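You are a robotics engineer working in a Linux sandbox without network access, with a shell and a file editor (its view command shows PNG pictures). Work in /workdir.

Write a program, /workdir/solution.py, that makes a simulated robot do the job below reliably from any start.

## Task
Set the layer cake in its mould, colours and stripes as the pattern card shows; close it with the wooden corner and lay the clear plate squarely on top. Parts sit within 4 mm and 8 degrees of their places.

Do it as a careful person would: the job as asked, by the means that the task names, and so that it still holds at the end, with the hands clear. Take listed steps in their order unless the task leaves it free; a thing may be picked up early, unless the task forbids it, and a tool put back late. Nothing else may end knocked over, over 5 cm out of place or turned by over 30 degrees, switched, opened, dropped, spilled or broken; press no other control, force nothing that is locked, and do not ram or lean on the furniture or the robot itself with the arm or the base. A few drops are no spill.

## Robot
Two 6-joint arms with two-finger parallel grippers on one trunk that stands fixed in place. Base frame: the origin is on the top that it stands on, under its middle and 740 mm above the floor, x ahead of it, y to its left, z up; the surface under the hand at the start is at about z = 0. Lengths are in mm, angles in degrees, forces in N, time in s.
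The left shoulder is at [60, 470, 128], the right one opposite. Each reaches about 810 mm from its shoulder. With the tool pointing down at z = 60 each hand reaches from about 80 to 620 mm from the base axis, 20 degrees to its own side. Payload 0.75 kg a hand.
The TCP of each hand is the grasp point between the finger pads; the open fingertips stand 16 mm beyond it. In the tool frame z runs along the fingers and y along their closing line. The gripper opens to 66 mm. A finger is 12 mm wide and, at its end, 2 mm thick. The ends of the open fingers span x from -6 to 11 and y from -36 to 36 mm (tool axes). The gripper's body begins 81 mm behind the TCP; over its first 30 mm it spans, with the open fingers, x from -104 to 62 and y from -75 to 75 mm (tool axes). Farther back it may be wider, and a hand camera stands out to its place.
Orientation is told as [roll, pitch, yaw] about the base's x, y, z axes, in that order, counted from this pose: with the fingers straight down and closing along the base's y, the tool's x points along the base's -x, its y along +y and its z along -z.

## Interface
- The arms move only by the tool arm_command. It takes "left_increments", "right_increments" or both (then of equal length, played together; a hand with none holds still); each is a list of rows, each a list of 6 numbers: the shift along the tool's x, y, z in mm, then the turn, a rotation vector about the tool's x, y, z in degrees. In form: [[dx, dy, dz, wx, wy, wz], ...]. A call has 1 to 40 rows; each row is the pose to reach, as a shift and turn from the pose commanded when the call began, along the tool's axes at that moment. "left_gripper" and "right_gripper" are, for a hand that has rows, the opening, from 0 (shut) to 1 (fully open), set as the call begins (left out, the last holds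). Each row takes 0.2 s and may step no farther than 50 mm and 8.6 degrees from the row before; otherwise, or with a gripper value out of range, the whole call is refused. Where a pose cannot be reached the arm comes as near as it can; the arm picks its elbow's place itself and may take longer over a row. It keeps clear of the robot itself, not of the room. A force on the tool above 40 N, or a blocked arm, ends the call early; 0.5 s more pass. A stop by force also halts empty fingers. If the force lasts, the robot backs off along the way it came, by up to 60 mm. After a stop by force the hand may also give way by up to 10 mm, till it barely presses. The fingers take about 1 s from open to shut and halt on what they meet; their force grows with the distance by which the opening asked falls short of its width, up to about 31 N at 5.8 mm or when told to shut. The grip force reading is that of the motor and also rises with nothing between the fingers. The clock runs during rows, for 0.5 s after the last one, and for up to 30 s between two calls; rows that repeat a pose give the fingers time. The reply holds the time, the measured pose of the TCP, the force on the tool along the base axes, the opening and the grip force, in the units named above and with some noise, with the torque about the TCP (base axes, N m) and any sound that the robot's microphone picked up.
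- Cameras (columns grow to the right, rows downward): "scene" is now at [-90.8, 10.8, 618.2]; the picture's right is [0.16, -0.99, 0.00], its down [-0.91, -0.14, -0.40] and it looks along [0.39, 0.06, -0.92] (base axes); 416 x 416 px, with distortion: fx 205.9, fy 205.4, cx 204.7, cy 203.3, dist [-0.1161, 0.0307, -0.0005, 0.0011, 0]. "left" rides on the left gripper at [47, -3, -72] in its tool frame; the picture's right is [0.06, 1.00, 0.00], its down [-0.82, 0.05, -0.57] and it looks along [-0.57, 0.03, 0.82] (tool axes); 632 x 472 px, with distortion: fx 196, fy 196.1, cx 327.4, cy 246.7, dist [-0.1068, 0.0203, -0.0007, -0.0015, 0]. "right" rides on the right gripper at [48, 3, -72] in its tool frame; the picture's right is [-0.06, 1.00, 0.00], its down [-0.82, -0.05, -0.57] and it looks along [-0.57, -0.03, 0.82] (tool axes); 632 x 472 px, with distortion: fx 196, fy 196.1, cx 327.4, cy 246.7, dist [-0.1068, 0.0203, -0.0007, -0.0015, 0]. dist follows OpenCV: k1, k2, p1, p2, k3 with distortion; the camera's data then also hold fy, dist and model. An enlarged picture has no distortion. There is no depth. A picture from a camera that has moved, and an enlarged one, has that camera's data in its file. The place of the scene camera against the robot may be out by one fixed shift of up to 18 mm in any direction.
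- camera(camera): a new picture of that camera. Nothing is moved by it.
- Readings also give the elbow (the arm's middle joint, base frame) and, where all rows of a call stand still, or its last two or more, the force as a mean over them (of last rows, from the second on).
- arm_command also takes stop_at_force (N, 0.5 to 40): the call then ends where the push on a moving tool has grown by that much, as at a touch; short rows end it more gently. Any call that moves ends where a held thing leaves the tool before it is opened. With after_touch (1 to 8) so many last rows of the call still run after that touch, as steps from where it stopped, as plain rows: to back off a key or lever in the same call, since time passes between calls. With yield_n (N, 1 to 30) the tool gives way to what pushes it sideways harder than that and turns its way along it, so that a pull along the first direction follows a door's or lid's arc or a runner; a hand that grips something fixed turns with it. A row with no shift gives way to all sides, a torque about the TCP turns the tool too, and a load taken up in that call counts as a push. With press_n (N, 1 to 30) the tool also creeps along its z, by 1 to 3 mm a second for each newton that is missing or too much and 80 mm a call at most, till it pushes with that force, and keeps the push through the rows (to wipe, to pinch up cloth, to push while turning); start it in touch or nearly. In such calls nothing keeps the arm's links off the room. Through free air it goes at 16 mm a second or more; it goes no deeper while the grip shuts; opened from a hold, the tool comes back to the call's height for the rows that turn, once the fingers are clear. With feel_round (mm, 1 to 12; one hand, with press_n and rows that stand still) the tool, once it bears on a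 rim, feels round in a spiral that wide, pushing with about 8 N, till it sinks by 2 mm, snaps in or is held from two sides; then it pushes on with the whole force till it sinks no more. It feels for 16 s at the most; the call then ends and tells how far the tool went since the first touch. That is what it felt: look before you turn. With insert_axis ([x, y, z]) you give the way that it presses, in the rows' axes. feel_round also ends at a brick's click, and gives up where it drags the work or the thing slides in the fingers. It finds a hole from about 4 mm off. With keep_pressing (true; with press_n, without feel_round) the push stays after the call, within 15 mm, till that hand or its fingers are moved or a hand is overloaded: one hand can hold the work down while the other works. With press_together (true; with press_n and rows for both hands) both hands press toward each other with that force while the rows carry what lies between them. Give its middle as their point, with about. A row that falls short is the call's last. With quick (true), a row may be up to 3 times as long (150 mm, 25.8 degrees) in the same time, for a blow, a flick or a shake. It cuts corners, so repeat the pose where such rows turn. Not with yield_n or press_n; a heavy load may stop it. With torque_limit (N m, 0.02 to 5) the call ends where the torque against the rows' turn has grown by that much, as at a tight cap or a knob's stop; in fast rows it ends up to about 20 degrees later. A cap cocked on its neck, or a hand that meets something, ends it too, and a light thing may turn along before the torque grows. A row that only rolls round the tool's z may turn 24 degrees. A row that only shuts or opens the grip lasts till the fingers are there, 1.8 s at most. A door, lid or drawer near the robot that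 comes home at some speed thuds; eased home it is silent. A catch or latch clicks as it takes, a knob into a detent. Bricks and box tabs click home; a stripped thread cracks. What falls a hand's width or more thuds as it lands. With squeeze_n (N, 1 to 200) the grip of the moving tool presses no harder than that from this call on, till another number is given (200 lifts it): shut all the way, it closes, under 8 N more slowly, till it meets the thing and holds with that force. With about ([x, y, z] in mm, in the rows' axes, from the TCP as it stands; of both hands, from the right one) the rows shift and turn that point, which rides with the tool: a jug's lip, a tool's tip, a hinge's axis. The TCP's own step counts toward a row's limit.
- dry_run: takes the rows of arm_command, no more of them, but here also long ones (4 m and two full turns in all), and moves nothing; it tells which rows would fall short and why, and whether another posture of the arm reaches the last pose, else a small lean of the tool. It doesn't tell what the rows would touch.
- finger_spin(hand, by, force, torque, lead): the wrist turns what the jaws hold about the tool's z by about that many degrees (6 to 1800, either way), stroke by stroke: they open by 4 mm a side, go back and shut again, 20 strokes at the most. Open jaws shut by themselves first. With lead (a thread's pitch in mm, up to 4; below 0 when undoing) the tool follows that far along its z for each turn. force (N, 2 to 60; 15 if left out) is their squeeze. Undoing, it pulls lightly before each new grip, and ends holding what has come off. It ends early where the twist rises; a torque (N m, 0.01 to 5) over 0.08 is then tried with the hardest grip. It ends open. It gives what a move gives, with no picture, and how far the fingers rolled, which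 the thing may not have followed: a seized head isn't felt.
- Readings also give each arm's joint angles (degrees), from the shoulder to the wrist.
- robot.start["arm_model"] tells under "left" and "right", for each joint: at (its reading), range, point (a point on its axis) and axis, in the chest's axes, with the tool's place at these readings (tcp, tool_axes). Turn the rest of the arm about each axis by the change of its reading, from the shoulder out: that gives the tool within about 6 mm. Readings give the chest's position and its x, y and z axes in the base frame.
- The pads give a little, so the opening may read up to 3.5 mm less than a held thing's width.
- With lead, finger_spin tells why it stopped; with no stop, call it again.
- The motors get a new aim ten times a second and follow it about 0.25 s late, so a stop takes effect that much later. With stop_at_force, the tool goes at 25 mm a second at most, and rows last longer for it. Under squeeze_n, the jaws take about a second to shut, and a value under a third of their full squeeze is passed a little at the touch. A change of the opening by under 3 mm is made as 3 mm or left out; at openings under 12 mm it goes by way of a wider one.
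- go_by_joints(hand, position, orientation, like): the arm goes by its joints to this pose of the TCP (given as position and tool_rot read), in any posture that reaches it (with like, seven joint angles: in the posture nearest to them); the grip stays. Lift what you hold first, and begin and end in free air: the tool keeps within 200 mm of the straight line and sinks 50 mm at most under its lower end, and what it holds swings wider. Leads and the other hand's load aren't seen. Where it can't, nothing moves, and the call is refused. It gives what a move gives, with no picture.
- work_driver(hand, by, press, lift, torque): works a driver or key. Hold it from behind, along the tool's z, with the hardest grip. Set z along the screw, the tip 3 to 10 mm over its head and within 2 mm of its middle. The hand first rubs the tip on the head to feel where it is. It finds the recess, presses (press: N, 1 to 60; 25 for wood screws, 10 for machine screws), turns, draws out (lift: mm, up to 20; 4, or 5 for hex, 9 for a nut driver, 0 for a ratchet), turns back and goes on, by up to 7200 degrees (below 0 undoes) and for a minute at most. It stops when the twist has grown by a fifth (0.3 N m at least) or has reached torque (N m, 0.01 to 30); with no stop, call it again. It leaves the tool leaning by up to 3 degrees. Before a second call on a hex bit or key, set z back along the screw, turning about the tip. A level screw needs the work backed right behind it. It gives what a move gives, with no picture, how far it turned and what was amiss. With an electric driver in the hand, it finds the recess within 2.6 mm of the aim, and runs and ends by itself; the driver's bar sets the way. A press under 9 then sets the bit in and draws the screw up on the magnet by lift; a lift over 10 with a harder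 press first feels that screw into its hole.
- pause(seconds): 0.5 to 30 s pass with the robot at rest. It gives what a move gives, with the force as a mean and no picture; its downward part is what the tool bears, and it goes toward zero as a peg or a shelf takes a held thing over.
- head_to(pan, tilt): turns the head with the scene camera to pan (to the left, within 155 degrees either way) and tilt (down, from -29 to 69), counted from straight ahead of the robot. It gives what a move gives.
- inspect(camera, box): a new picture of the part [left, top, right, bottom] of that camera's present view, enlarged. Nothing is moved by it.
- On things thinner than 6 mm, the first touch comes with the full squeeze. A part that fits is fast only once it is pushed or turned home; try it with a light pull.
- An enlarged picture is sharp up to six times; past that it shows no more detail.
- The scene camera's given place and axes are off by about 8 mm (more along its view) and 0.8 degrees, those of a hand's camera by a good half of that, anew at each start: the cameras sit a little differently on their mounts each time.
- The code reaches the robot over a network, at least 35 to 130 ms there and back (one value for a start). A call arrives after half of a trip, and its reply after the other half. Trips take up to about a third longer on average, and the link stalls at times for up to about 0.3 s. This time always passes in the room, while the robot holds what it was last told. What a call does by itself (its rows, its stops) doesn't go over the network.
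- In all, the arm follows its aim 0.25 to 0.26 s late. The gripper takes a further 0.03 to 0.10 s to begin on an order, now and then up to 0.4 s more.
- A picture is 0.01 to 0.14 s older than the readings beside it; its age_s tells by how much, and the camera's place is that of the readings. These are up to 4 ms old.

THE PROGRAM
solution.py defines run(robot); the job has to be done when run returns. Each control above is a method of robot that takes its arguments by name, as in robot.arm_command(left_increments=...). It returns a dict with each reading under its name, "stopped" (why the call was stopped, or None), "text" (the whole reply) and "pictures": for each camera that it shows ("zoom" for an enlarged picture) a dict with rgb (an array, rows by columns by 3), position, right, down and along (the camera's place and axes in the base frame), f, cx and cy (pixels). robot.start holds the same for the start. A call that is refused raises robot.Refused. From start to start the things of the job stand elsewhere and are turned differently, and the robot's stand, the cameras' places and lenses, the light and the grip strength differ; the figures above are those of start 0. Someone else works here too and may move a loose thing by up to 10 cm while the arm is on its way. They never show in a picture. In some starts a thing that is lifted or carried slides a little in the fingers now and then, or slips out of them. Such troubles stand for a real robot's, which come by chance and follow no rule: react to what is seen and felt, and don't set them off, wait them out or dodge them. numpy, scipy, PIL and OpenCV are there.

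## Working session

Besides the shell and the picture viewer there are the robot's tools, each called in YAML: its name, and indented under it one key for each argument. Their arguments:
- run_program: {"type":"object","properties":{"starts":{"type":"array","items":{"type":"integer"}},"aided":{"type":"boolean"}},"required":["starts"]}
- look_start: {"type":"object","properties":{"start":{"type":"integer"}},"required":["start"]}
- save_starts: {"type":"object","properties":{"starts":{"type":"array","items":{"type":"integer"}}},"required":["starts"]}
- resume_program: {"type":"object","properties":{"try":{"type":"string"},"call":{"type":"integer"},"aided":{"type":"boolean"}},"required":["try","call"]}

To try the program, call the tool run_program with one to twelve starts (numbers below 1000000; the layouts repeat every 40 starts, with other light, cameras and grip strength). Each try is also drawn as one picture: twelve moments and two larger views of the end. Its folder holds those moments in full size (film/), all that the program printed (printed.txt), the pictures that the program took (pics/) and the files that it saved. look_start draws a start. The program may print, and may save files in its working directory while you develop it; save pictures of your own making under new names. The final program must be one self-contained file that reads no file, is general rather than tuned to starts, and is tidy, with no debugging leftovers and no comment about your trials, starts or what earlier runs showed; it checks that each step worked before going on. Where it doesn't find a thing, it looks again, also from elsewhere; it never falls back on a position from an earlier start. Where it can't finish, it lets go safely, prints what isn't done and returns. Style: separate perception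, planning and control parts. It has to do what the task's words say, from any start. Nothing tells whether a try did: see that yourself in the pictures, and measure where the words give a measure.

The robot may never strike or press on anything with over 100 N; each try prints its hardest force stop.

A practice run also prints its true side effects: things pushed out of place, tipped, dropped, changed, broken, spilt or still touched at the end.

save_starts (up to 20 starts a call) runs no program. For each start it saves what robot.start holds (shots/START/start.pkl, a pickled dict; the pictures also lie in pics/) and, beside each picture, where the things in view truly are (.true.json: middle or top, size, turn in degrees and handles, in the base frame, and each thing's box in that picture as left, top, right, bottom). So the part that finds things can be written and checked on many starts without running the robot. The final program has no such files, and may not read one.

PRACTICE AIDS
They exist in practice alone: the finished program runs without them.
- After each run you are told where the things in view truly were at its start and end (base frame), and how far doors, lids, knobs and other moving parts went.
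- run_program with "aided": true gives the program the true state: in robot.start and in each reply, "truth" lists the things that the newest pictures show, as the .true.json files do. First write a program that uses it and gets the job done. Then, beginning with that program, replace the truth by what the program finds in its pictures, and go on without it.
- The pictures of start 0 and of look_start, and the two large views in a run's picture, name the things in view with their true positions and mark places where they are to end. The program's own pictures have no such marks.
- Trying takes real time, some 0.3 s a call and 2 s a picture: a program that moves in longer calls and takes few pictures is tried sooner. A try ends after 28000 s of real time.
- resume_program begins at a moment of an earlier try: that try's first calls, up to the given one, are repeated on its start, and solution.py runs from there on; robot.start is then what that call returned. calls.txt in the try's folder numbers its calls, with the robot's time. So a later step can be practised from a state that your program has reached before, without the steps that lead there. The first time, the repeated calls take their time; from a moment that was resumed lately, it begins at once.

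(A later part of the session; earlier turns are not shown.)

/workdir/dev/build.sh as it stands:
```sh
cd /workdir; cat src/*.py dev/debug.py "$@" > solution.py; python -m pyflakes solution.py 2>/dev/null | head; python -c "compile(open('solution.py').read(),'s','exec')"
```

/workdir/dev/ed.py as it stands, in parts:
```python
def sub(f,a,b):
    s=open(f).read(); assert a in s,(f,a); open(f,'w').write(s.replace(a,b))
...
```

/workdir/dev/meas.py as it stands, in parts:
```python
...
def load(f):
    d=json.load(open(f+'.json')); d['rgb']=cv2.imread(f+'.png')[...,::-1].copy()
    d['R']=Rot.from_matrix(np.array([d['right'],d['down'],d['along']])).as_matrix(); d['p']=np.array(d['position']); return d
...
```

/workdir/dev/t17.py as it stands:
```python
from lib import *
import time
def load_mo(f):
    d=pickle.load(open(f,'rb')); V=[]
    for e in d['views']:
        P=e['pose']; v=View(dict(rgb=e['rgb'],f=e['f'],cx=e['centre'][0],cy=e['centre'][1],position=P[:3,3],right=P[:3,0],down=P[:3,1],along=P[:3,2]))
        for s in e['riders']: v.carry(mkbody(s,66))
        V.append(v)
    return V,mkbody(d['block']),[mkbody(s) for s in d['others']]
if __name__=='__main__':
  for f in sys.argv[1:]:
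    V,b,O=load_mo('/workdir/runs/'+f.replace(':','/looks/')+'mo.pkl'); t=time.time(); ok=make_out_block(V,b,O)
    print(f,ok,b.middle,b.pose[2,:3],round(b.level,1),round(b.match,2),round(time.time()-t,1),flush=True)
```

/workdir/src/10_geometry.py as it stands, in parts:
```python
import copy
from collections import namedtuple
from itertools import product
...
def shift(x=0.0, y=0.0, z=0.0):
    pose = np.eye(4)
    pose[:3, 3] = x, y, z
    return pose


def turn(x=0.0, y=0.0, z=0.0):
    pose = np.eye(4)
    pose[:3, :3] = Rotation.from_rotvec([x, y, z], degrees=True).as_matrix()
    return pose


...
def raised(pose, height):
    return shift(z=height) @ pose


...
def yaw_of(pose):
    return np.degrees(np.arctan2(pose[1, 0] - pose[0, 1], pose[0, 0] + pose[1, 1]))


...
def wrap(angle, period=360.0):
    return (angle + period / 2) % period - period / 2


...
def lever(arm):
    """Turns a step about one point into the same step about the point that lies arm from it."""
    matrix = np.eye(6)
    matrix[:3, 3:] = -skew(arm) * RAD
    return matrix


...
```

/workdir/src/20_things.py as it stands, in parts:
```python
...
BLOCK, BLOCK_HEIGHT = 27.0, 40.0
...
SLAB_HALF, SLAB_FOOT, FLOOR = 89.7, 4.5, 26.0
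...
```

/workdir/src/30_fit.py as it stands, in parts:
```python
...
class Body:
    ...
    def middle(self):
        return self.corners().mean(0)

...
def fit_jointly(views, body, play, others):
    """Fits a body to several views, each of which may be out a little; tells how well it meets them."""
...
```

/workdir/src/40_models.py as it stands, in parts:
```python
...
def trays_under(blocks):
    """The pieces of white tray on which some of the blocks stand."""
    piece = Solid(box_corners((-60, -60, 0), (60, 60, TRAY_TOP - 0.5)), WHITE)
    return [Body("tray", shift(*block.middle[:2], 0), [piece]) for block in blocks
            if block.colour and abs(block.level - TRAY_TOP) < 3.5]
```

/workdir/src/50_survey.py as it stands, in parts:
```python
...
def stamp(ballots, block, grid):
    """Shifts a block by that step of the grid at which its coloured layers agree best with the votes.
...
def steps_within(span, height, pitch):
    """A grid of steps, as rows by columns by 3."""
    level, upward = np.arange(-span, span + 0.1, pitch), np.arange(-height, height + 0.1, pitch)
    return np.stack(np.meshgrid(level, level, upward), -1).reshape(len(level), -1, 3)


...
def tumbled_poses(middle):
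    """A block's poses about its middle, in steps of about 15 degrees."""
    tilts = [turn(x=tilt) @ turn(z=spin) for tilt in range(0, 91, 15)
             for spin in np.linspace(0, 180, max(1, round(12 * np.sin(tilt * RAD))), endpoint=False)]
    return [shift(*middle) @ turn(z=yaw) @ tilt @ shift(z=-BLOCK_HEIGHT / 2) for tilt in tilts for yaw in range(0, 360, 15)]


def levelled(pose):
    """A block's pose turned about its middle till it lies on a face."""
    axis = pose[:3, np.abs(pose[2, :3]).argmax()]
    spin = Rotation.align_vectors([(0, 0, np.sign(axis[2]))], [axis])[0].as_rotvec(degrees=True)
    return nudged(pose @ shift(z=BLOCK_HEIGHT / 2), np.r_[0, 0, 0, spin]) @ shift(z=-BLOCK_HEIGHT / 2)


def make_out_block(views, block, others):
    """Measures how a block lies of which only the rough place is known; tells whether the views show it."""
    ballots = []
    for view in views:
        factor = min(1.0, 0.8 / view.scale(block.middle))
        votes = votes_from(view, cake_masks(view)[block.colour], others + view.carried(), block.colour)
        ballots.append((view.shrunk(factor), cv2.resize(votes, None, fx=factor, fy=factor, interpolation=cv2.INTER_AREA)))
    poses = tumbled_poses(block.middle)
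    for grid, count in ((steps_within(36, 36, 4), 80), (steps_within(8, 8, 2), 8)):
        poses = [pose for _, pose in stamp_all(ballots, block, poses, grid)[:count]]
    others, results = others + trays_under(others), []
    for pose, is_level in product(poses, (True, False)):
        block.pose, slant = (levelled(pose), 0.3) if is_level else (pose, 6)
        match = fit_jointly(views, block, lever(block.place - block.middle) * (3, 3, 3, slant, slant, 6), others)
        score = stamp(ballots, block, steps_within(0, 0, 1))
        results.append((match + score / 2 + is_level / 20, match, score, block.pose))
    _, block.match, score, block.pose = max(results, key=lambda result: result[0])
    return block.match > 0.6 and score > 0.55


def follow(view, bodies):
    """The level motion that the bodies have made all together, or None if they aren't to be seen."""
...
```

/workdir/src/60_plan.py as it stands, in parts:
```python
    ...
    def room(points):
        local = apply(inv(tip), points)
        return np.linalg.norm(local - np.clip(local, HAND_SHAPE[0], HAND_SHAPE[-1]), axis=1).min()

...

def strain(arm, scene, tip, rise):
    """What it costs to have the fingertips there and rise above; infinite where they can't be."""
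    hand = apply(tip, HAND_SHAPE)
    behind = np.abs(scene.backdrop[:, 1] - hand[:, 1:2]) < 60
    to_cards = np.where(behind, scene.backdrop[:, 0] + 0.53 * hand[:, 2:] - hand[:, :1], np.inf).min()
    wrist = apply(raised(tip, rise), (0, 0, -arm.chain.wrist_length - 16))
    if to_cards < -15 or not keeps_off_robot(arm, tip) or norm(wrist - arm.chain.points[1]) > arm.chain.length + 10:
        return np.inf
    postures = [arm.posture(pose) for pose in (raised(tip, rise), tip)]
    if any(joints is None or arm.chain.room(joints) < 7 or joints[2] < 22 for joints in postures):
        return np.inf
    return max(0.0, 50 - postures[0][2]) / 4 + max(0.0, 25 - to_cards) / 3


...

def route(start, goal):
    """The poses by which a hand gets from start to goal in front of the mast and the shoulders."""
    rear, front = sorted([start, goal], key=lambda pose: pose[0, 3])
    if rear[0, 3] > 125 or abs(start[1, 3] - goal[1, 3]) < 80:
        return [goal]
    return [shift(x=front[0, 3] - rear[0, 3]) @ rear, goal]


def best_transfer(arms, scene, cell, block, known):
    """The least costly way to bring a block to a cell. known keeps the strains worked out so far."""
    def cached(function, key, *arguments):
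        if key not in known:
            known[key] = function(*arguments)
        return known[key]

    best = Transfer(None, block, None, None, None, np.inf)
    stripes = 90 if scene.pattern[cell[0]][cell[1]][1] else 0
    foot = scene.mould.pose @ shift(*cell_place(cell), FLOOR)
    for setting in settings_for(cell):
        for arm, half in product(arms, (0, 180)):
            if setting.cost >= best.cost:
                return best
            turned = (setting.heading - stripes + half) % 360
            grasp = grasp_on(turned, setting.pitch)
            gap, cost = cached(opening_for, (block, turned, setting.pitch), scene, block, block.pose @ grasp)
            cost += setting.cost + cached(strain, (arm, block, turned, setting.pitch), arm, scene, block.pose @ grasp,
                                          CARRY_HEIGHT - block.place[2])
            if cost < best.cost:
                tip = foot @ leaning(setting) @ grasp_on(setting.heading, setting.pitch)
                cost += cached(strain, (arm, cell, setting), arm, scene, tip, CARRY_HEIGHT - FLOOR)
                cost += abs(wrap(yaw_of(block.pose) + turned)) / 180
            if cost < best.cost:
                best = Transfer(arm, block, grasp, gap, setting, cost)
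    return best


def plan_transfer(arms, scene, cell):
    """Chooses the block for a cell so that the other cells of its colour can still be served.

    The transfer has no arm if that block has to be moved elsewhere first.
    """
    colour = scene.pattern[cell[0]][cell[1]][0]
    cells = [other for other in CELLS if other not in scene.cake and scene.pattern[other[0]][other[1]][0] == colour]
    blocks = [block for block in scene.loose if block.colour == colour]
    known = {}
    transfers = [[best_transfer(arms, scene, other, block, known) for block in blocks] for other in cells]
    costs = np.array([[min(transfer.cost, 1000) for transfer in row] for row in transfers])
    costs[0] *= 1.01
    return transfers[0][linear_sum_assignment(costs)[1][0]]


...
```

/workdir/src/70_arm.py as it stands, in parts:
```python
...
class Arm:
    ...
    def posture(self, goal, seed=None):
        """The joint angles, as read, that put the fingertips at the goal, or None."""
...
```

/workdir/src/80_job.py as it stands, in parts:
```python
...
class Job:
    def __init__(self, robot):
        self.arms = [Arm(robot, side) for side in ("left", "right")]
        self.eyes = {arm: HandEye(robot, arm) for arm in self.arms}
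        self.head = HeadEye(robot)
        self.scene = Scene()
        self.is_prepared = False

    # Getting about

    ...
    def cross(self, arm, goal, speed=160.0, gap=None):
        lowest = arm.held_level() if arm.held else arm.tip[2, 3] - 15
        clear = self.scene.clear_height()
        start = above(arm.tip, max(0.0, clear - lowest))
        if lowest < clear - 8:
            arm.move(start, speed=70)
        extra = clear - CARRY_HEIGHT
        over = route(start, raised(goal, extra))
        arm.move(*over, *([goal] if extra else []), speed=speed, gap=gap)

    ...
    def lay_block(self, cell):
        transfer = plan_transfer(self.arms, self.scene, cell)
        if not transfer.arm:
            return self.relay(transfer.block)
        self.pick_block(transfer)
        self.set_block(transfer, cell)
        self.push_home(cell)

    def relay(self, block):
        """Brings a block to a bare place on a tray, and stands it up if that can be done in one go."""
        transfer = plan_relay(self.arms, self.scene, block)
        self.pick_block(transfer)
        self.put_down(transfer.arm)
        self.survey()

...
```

View /workdir/runs/027_start25/film.png

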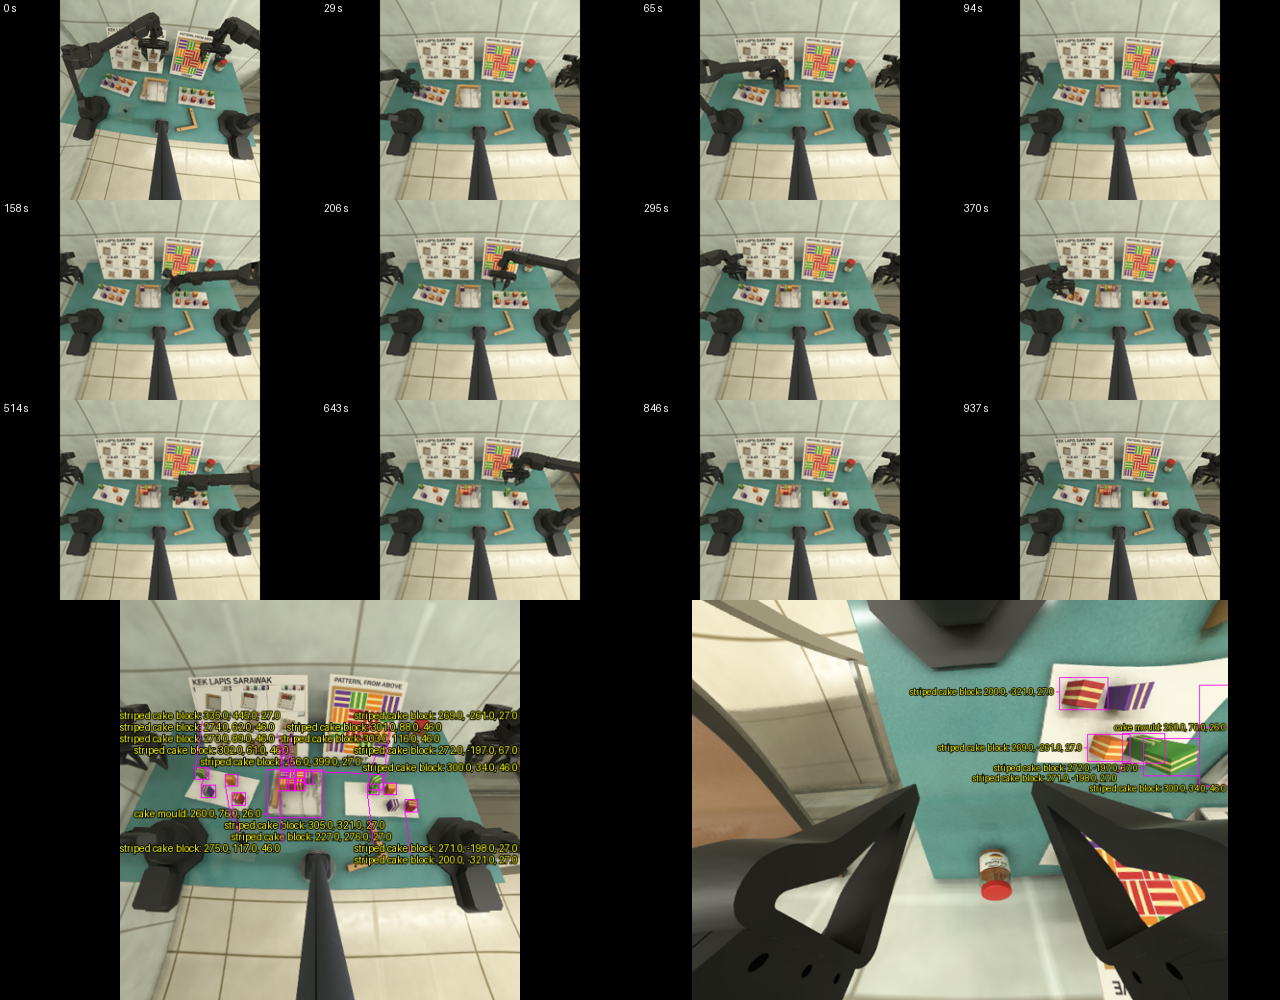

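```bash
cd /workdir; awk '$1>858 && $1<1000' runs/027_start28/log.txt | cut -c1-210 | head -60; python - <<'E'
import pickle
s=pickle.load(open('/workdir/runs/027_start28/start.pkl','rb'))
print(s['arm_model']['left']['range'])
E
```

```text
 859.9 INJECT (3, 1) 0.33 [ 259.44 -202.42   87.09] in mould [ 146.18 -173.72   87.09]
 861.0 KEY heard thud
 861.0 TROUBLE injected drop
 863.7   grip 0 -> 0.6 0.0
 870.1    rim [-23.     0.84]
 870.1 SURVEY 157 0 mould (array([158.1,   0.8,  -0. ]), np.float64(-13.7)) loose 3 min match 0.98 t=2.3 [('orange', array([ 268., -196.,   27.]), 0, 1.0, 1)]
 870.1 STATE ('lay_block', (3, 1)) 619
 870.1 PLAN (3, 1) right orange [ 268. -196.    7.] pickyaw -10 (0, 12.0, 0) 45.0 4.1 t=0.0
 878.4  look 158 r ok=1 m=1.00/110 tip [ 268.1 -195.1  116.7] corr [ 0.37 -0.5   0.52  0.29  0.04  0.11] t=0.1
 879.8  look 159 r ok=1 m=1.00/234 tip [ 267.5 -196.1   60.1] corr [-0.94  0.79 -0.23 -0.14 -0.04 -0.03] t=0.1
 881.1  look 160 r ok=1 m=0.93/210 tip [ 268.2 -196.2   38.7] corr [ 0.4  -0.   -0.12 -0.12 -0.12  0.04] t=0.1
 885.1    settle 4 [ 0.06  0.46 -0.44] [ 0.09 -0.07 -0.04]
 888.2   grip 0 -> 24.1 3.3
 895.0  look 161 r ok=1 m=0.99/276 tip [116.8  15.8 115.3] corr [-0.11  0.29  0.08 -0.09 -0.29 -0.15] t=0.2
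 895.0    hold ok=1 m=0.90/73 change [-0.22  0.5   1.4  -0.17 -0.11  0.03] gap 24.1 3.4
 896.2  look 162 r ok=1 m=0.98/585 tip [114.5  15.  104.6] corr [ 0.16  0.3   0.19 -0.02  0.22  0.08] t=0.5
 896.2    hold ok=1 m=0.91/140 change [-0.19  0.1   0.12 -0.14  0.07  0.06] gap 24.1 2.5
 898.7  look 163 r ok=1 m=0.97/522 tip [116.8  14.9  63.8] corr [ 0.03 -0.34 -0.09  0.13  0.1   0.01] t=0.6
 898.7    hold ok=1 m=0.94/148 change [ 0. -0. -0. -0.  0. -0.] gap 24.1 3.3
 900.3  look 164 r ok=1 m=0.98/521 tip [119.   17.5  62.3] corr [-0.25 -0.31  0.04 -0.04  0.02 -0.02] t=0.6
 900.3    hold ok=1 m=0.89/149 change [ 0.  0.  0.  0. -0.  0.] gap 24.1 3.3
 909.8    settle 9 [-0.27 -0.83 -0.23] [-0.27  0.3   0.07]
 909.8  look 165 r ok=1 m=0.98/503 tip [119.5  17.6  58.4] corr [ 0.2   0.16 -0.01  0.01 -0.04  0.03] t=0.6
 909.8    hold ok=1 m=0.89/145 change [ 0.  0.  0. -0.  0. -0.] gap 24.1 2.9
 911.6   grip 31.5 -> 31.1 0.6
 913.9  look 166 r ok=1 m=0.99/936 tip [119.9  19.8 109.9] corr [ 0.12  0.13 -0.23 -0.03  0.01  0.03] t=0.5
 913.9   SET orange block 1 [-41.53  13.33  26.44] lean 0.2 yaw 0.1 m=1.00/93
 913.9 STATE ('lay_block', (3, 2)) 653
 913.9 PLAN (3, 2) left green [278. 336.   7.] pickyaw -89 (0, 12.0, 0) 45.0 4.5 t=0.1
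 928.7  look 167 l ok=1 m=1.00/46 tip [279.6 334.9 117.1] corr [ 0.03  0.15  1.14 -0.23 -0.06  0.  ] t=0.1
 930.0  look 168 l ok=1 m=0.98/138 tip [277.8 336.2  62.1] corr [-0.05 -0.38 -0.34 -0.02 -0.05 -0.07] t=0.1
 931.3  look 169 l ok=1 m=0.96/168 tip [277.8 336.7  38.3] corr [-0.25 -0.13 -0.74  0.14  0.04 -0.  ] t=0.1
 932.4    settle 1 [-0.54  0.33 -0.69] [-0.02 -0.14 -0.28]
 935.5   grip 0 -> 24.1 3.0
 937.2 TROUBLE the left arm can't reach [278. -12. 116.]
 938.2   grip 0 -> 24.1 2.8
 942.8    hold ok=1 m=0.93/170 change [-0.65 -0.33 -0.34 -0.35  0.52 -0.08] gap 24.1 3.0
 942.8    rim [-22.5    0.85]
 942.8 SURVEY 171 0 mould (array([158.2,   0.8,  -0. ]), np.float64(-13.6)) loose 1 min match 1.0 t=1.5 []
 942.8 STATE ('put_down',) 673
 949.2    hold ok=1 m=0.95/88 change [-0. -0.  0.  0.  0.  0.] gap 24.1 2.9
 950.8    hold ok=1 m=0.95/88 change [ 0.  0.  0. -0.  0. -0.] gap 24.1 3.3
 952.8    settle 1 [-0.15 -0.41  0.36] [-0.21  0.08 -0.24]
 954.4   grip 40.1 -> 40.0 0.0
 962.4    rim [-23.     0.84]
 962.4 SURVEY 174 0 mould (array([158.2,   0.8,  -0. ]), np.float64(-13.6)) loose 2 min match 0.97 t=2.2 [('green', array([279., 232.,  27.]), 0, 0.97, 1)]
 962.4 STATE ('lay_block', (3, 2)) 690
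 962.4 PLAN (3, 2) left green [279. 232.   7.] pickyaw -1 (0, 12.0, 0) 45.0 4.0 t=0.0
 969.4  look 175 l ok=1 m=1.00/48 tip [280.7 231.8 115.2] corr [ 0.86 -0.15 -0.23  0.31  0.38  0.39] t=0.1
 970.7  look 176 l ok=1 m=0.98/138 tip [279.2 231.4  62.9] corr [-0.81 -0.02  0.26 -0.15 -0.24 -0.1 ] t=0.1
 972.0  look 177 l ok=1 m=0.94/168 tip [279.2 231.9  39.8] corr [-0.23 -0.13  0.01  0.   -0.14  0.07] t=0.1
 973.1    settle 1 [ 0.02 -0.64 -0.66] [ 0.05 -0.03 -0.16]
 975.9   grip 0 -> 24.4 2.6
 977.7 TROUBLE the left arm can't reach [279. -13. 116.]
 978.6   grip 0 -> 24.4 2.0
 983.2    hold ok=1 m=0.93/169 change [-0.68 -0.57 -0.71 -0.12  1.03 -0.02] gap 24.4 2.7
 983.2    rim [-23.     0.84]
 983.2 SURVEY 179 0 mould (array([158.2,   0.8,  -0. ]), np.float64(-13.6)) loose 1 min match 1.0 t=1.9 []
 983.2 STATE ('put_down',) 708
 990.0    hold ok=1 m=0.93/89 change [-0.  0.  0.  0.  0.  0.] gap 24.4 2.9
[[-175.0, 175.0], [-104.0, 70.0], [0.0, 0.0], [2.0, 178.0], [-175.0, 175.0], [-105.0, 126.0], [-175.0, 175.0]]
```

```bash
cd /workdir; awk '$1>1320' runs/027_start29/log.txt | cut -c1-200 | grep -v "rim\|STATE" | head -70; grep -h "STOPPED" runs/*/log.txt | cut -c1-190
```

```text
1321.4  look 233 r ok=1 m=0.99/457 tip [ 184.  -108.2  123.9] corr [-0.09 -0.55 -0.07  0.18 -0.03 -0.05] t=0.5
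1321.4   SET wooden corner 1 [-55.5  -56.04  25.52] lean 0.3 yaw 0.2 m=1.00/136
1339.7  look 234 l ok=1 m=1.00/32 tip [ 41.5 161.3  98.3] corr [1.07 1.74 0.95 0.18 0.47 0.05] t=0.0
1341.4  look 235 l ok=1 m=1.00/37 tip [ 42.2 162.5  39. ] corr [-0.18 -0.1  -2.16  0.03  0.63 -0.21] t=0.1
1342.6  look 236 l ok=1 m=1.00/44 tip [ 41.4 160.9  14.5] corr [-0.38 -0.27 -0.45 -0.13  0.65 -0.76] t=0.1
1351.5    settle 9 [ 1.23 -0.14 -0.1 ] [ 0.   -1.13 -0.03]
1353.0   grip 0 -> 17.1 33.3
1354.2    hold ok=1 m=1.00/44 change [ 0.  0.  0. -0.  0.  0.] gap 13.9 0.0
1355.2 STOPPED stopped in row 1 (left hand): the held thing left the tool; the commanded pose is now the measured one call 928 gap 0.0 24.9 tip [ 41.78 159.63  37.1 ]
1355.2 TROUBLE the left arm was stopped: stopped in row 1 (left hand): the held thing left the tool; the commanded pose is now the measured one
1357.0   grip 0 -> 0.0 25.1
1369.0 SURVEY 238 0 mould (array([220. , -45.4,   0. ]), np.float64(-1.2)) loose 0 min match 1 t=1.0 []
1381.1  look 239 l ok=1 m=1.00/32 tip [ 42.  159.5  98. ] corr [ 1.09  0.92  0.35  0.38  0.64 -0.04] t=0.1
1382.9  look 240 l ok=1 m=1.00/37 tip [ 41.9 160.5  39.9] corr [-0.46  0.23 -1.47 -0.18  0.53 -0.26] t=0.1
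1384.0  look 241 l ok=1 m=1.00/42 tip [ 40.9 160.6  14.7] corr [-0.31 -0.14 -0.36 -0.    0.59 -0.28] t=0.1
1390.1    settle 6 [ 0.07 -0.35  0.01] [ 0.05 -0.74 -0.21]
1391.6   grip 0 -> 17.1 33.2
1392.8    hold ok=1 m=1.00/42 change [ 0.    0.   -0.    0.01 -0.    1.  ] gap 17.1 33.1
1398.5 STOPPED stopped in row 15 (left hand): the held thing left the tool; the commanded pose is now the measured one call 957 gap 0.0 26.2 tip [211.04 157.75  94.32]
1398.5 TROUBLE the left arm was stopped: stopped in row 15 (left hand): the held thing left the tool; the commanded pose is now the measured one
1400.2   grip 0 -> 0.0 25.8
1409.1 SURVEY 243 0 mould (array([220. , -45.4,   0. ]), np.float64(-1.2)) loose 0 min match 1 t=1.0 []
1418.0  look 244 l ok=1 m=0.84/32 tip [182.9 161.3 104.6] corr [0.63 2.55 6.72 0.12 1.2  0.04] t=0.0
1419.8  look 245 l ok=1 m=1.00/36 tip [183.5 160.2  28. ] corr [  1.23  -0.33 -11.57   0.11   2.81  -0.43] t=0.1
1420.9  look 246 l ok=1 m=1.00/41 tip [181.  159.8  13.2] corr [-0.49  0.1  -1.64  0.13  2.4  -0.22] t=0.0
1423.0    settle 2 [-0.6   0.32 -0.84] [-0.1   0.37 -0.21]
1424.5   grip 0 -> 17.1 32.4
1425.7    hold ok=1 m=1.00/41 change [ 0.    0.   -0.   -0.01  0.    1.5 ] gap 17.1 33.0
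1428.0 STOPPED stopped in row 5 (left hand): the held thing left the tool; the commanded pose is now the measured one call 979 gap 0.0 25.6 tip [181.4  157.87  93.49]
1428.0 TROUBLE the left arm was stopped: stopped in row 5 (left hand): the held thing left the tool; the commanded pose is now the measured one
1429.8   grip 0 -> 0.0 25.6
1439.1 SURVEY 248 0 mould (array([220. , -45.4,   0. ]), np.float64(-1.2)) loose 0 min match 1 t=0.8 []
1448.0  look 249 l ok=1 m=0.94/31 tip [174.9 160.4 101.1] corr [ 2.24  2.8   3.74 -0.18  1.38  0.1 ] t=0.1
1449.7  look 250 l ok=1 m=1.00/37 tip [173.7 157.4  33.8] corr [ 0.82 -0.76 -8.22  0.14  2.73  0.02] t=0.1
1450.9  look 251 l ok=1 m=1.00/42 tip [171.7 157.8  13.7] corr [-1.2  -0.32 -1.5   0.26  2.05 -0.45] t=0.1
1453.0    settle 2 [-0.24  0.13 -0.25] [-0.05 -0.07  0.15]
1454.6   grip 0 -> 17.1 32.6
1455.8    hold ok=1 m=1.00/42 change [0.  0.  0.  0.  0.  0.5] gap 17.1 33.1
1460.9  look 253 l ok=1 m=0.97/748 tip [220.8 -44.3  95.5] corr [ 0.36  0.1   0.32  0.1  -0.09  0.05] t=0.7
1460.9    hold ok=1 m=1.00/42 change [-0.  0.  0.  0. -0.  0.] gap 17.1 32.9
1462.8  look 254 l ok=1 m=0.98/846 tip [220.8 -46.1  82.2] corr [ 0.43  0.03 -0.43  0.15  0.17 -0.07] t=0.6
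1462.8    hold ok=1 m=1.00/42 change [ 0.  0.  0. -0.  0.  0.] gap 17.1 32.8
1464.5  look 255 l ok=1 m=0.96/880 tip [221.  -45.8  78.7] corr [-0.58  0.02 -0.19 -0.06 -0.04  0.06] t=0.6
1464.5    hold ok=1 m=1.00/42 change [ 0. -0.  0.  0.  0.  0.] gap 17.1 33.2
1474.2    settle 9 [ 0.71 -0.48  0.23] [-0.55 -0.02  0.16]
1475.3   grip 32.0 -> 31.9 0.1
1477.5  look 256 l ok=1 m=0.99/838 tip [220.8 -46.9 127.7] corr [ 0.5  -0.26  0.14  0.01 -0.06 -0.02] t=0.5
1477.5   SET plate 1 [ 0.56 -0.92 66.  ] lean 0.0 yaw 0.0 m=0.84/28
1486.5 SURVEY 257 0 mould (array([220. , -45.3,   0. ]), np.float64(-1.2)) loose 0 min match 1 t=1.0 []
1486.5    cake ( -0.2,  0.9, -0.2) (  0.9,  0.3, -0.2) (  0.9,  0.6,  0.0) (  0.7,  0.9, -1.5)
1486.5    cake ( -0.1, -0.0, -0.7) (  0.2,  0.7, -0.8) (  0.8,  1.0, -0.7) ( -0.4, -0.7,  0.0)
1486.5    cake ( -0.2,  0.5, -0.0) ( -0.3,  0.8, -0.2) ( -0.3,  0.2, -0.2) ( -0.3,  0.9,  0.1)
1486.5    cake (  0.3,  0.6, -0.2) (  0.1,  1.0, -0.0) (  0.3,  0.7, -0.1) (  0.3,  1.0, -0.0)
1486.5 left fingers [ 4.35 -0.05 12.82] learnt [ 0.05  0.04  0.08  0.02  0.09 -0.08  0.01 -0.03 -0.08  0.05 -0.08 -0.03]
1486.5 right fingers [-0.22  0.66 20.29] learnt [ 0.11  0.17 -0.04  0.01  0.29  0.14 -0.03  0.06 -0.31 -0.11  0.11 -0.05]
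 179.2 STOPPED stopped in row 1 (left hand): the held thing left the tool; the commanded pose is now the measured one
 128.6 STOPPED stopped in row 3 (left hand): the held thing left the tool; the commanded pose is now the measured one
 723.7 STOPPED stopped in row 8 (right hand): the held thing left the tool; the commanded pose is now the measured one call 539 gap 0.0 24.5 tip [ 126.09 -224.54  103.88]
 666.4 STOPPED stopped in row 3 (right hand): the held thing left the tool; the commanded pose is now the measured one call 514 gap 0.0 25.6 tip [188.26 -39.23 106.28]
 741.5 STOPPED stopped in row 1 (left hand): the held thing left the tool; the commanded pose is now the measured one call 582 gap 0.0 16.8 tip [ 31.22 256.79  36.2 ]
 449.0 STOPPED stopped in row 6 (right hand): the held thing left the tool; the commanded pose is now the measured one call 330 gap 0.0 0.0 tip [ 296.99 -369.63  113.76]
 741.6 STOPPED stopped in row 6 (right hand): the held thing left the tool; the commanded pose is now the measured one call 442 gap 0.0 0.0 tip [ 241.78 -200.    115.34]
1355.2 STOPPED stopped in row 1 (left hand): the held thing left the tool; the commanded pose is now the measured one call 928 gap 0.0 24.9 tip [ 41.78 159.63  37.1 ]
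1398.5 STOPPED stopped in row 15 (left hand): the held thing left the tool; the commanded pose is now the measured one call 957 gap 0.0 26.2 tip [211.04 157.75  94.32]
1428.0 STOPPED stopped in row 5 (left hand): the held thing left the tool; the commanded pose is now the measured one call 979 gap 0.0 25.6 tip [181.4  157.87  93.49]
```

```bash
cd /workdir; cat dev/ed.py; cat > /tmp/e.py <<'E'
exec(open('dev/ed.py').read())
sub('50_survey', """    poses = tumbled_poses(block.middle)
    for grid, count in ((steps_within(36, 36, 4), 80), (steps_within(8, 8, 2), 8)):""",
"""    poses = tumbled_poses((*block.middle[:2], FLOOR + BLOCK))
    for grid, count in ((steps_within(36, 40, 4), 80), (steps_within(8, 8, 2), 8)):""")
sub('60_plan', '''def route(start, goal):
    """The poses by which a hand gets from start to goal in front of the mast and the shoulders."""
    rear, front = sorted([start, goal], key=lambda pose: pose[0, 3])
    if rear[0, 3] > 125 or abs(start[1, 3] - goal[1, 3]) < 80:
        return [goal]
    return [shift(x=front[0, 3] - rear[0, 3]) @ rear, goal]
''', '''def route(arm, start, goal):
    """The poses by which a hand gets from start to goal in front of the mast and the shoulders."""
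    rear, front = sorted([start, goal], key=lambda pose: pose[0, 3])
    if rear[0, 3] < 125 and abs(start[1, 3] - goal[1, 3]) > 80:
        for ahead in np.arange(min(front[0, 3], 230) - rear[0, 3], 0, -15):
            if is_easy(arm, arm.posture(shift(x=ahead) @ rear)):
                return [shift(x=ahead) @ rear, goal]
    return [goal]
''')
sub('60_plan', '''    if any(joints is None or arm.chain.room(joints) < 7 or joints[2] < 22 for joints in postures):
''', '''    if not all(is_easy(arm, joints) for joints in postures):
''')
sub('60_plan', '''def strain(arm, scene, tip, rise):''', '''def is_easy(arm, joints):
    """Whether a posture was found that keeps the joints off their limits and the elbow bent."""
    return joints is not None and arm.chain.room(joints) >= 7 and joints[2] >= 22


def strain(arm, scene, tip, rise):''')
sub('80_job', "route(start, raised(goal, extra))", "route(arm, start, raised(goal, extra))")
E
python /tmp/e.py; git -C /workdir status 2>/dev/null | head -1; grep -n "route" src/*.py
```

```text
def sub(f,a,b):
    s=open(f).read(); assert a in s,(f,a); open(f,'w').write(s.replace(a,b))
def between(f,a,b,new):
    s=open(f).read(); i=s.index(a); j=s.index(b,i) if b else len(s); open(f,'w').write(s[:i]+new+s[j:])
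src/60_plan.py:112:def route(start, goal):
src/80_job.py:31:        over = route(start, raised(goal, extra))Traceback (most recent call last):
  File "/tmp/e.py", line 2, in <module>
    sub('50_survey', """    poses = tumbled_poses(block.middle)
    ~~~^^^^^^^^^^^^^^^^^^^^^^^^^^^^^^^^^^^^^^^^^^^^^^^^^^^^^^^^
        for grid, count in ((steps_within(36, 36, 4), 80), (steps_within(8, 8, 2), 8)):""",
        ^^^^^^^^^^^^^^^^^^^^^^^^^^^^^^^^^^^^^^^^^^^^^^^^^^^^^^^^^^^^^^^^^^^^^^^^^^^^^^^^^^^
    """    poses = tumbled_poses((*block.middle[:2], FLOOR + BLOCK))
    ^^^^^^^^^^^^^^^^^^^^^^^^^^^^^^^^^^^^^^^^^^^^^^^^^^^^^^^^^^^^^^^^
        for grid, count in ((steps_within(36, 40, 4), 80), (steps_within(8, 8, 2), 8)):""")
        ^^^^^^^^^^^^^^^^^^^^^^^^^^^^^^^^^^^^^^^^^^^^^^^^^^^^^^^^^^^^^^^^^^^^^^^^^^^^^^^^^^^
  File "<string>", line 2, in sub
FileNotFoundError: [Errno 2] No such file or directory: '50_survey'
```

```bash
cd /workdir; cat > dev/ed.py <<'E'
def _p(f): return f if '/' in f else f'/workdir/src/{f}.py'
def sub(f,a,b):
    f=_p(f); s=open(f).read(); assert s.count(a)==1,(f,s.count(a),a); open(f,'w').write(s.replace(a,b))
def between(f,a,b,new):
    f=_p(f); s=open(f).read(); i=s.index(a); j=s.index(b,i) if b else len(s); open(f,'w').write(s[:i]+new+s[j:])
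E
python /tmp/e.py; cat > /tmp/e2.py <<'E'
exec(open('dev/ed.py').read())
sub('10_geometry', "from collections import namedtuple", "from collections import Counter, namedtuple")
sub('60_plan', '''def best_transfer(arms, scene, cell, block, known):
    """The least costly way to bring a block to a cell. known keeps the strains worked out so far."""''',
'''def best_transfer(arms, scene, cell, block, tries, known):
    """The least costly way to bring a block to a cell; one that has been tried again and again costs more.

    known keeps the strains worked out so far.
    """''')
sub('60_plan', '''                cost += abs(wrap(yaw_of(block.pose) + turned)) / 180
''', '''                cost += abs(wrap(yaw_of(block.pose) + turned)) / 180
                cost += 4 * max(0, tries[cell, arm, setting.heading] - 1)
''')
sub('60_plan', "def plan_transfer(arms, scene, cell):", "def plan_transfer(arms, scene, cell, tries):")
sub('60_plan', "best_transfer(arms, scene, other, block, known)", "best_transfer(arms, scene, other, block, tries, known)")
sub('80_job', """        self.is_prepared = False

    # Getting""", """        self.tries = Counter()
        self.is_prepared = False

    # Getting""")
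sub('80_job', """        transfer = plan_transfer(self.arms, self.scene, cell)
        if not transfer.arm:
            return self.relay(transfer.block)
""", """        transfer = plan_transfer(self.arms, self.scene, cell, self.tries)
        if not transfer.arm:
            return self.relay(transfer.block)
        self.tries[cell, transfer.arm, transfer.setting.heading] += 1
""")
E
python /tmp/e2.py; sh dev/build.sh; cd dev; python t17.py 027_start25:103 027_start26:017 027_start29:017 027_start26:098 027_start28:096 2>&1 | tail
```

```text
027_start25:103 True [ 259.1  -201.69   67.38] [-0.  0.  1.] 47.3 0.92 16.9
027_start26:017 True [233.44 -55.11  40.73] [ 1. -0. -0.] 27.2 0.98 15.3
027_start29:017 True [315.69  60.49  12.51] [-0.  1.  0.] -1.0 0.68 13.1
027_start26:098 True [ 248.5  -137.07   17.46] [-0.02  0.98 -0.2 ] -0.1 0.97 17.8
027_start28:096 True [163.8  -42.14  46.29] [-0. -0.  1.] 26.3 0.99 11.3
```

```bash
cd /workdir; cat > /tmp/e.py <<'E'
exec(open('dev/ed.py').read())
between('50_survey', "    others, results = others + trays_under(others), []", "def follow(view", '''    others, results = others + trays_under(others), []
    for _ in range(2):
        for pose, is_level in product(poses, (True, False)):
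            block.pose, slant = (levelled(pose), 0.3) if is_level else (pose, 6)
            match = fit_jointly(views, block, lever(block.place - block.middle) * (3, 3, 3, slant, slant, 6), others)
            score = stamp(ballots, block, steps_within(0, 0, 1))
            results.append((match + score / 2 + is_level / 20, match, score, block.pose))
        _, block.match, score, block.pose = max(results, key=lambda result: result[0])
        poses = [block.pose @ turn(z=90)]   # the same shape, with its stripes the other way
    return block.match > 0.6 and score > 0.55


''')
E
python /tmp/e.py; sh dev/build.sh; cd dev; python t17.py 027_start25:103  027_start29:017 027_start26:098 2>&1 | tail
```

```text
027_start25:103 True [ 259.1  -201.69   67.38] [-0.  0.  1.] 47.3 0.92 15.3
027_start29:017 True [315.66  60.51  12.69] [ 1.  0. -0.] -0.9 0.93 15.1
027_start26:098 True [ 248.5  -137.07   17.46] [-0.02  0.98 -0.2 ] -0.1 0.97 14.9
```

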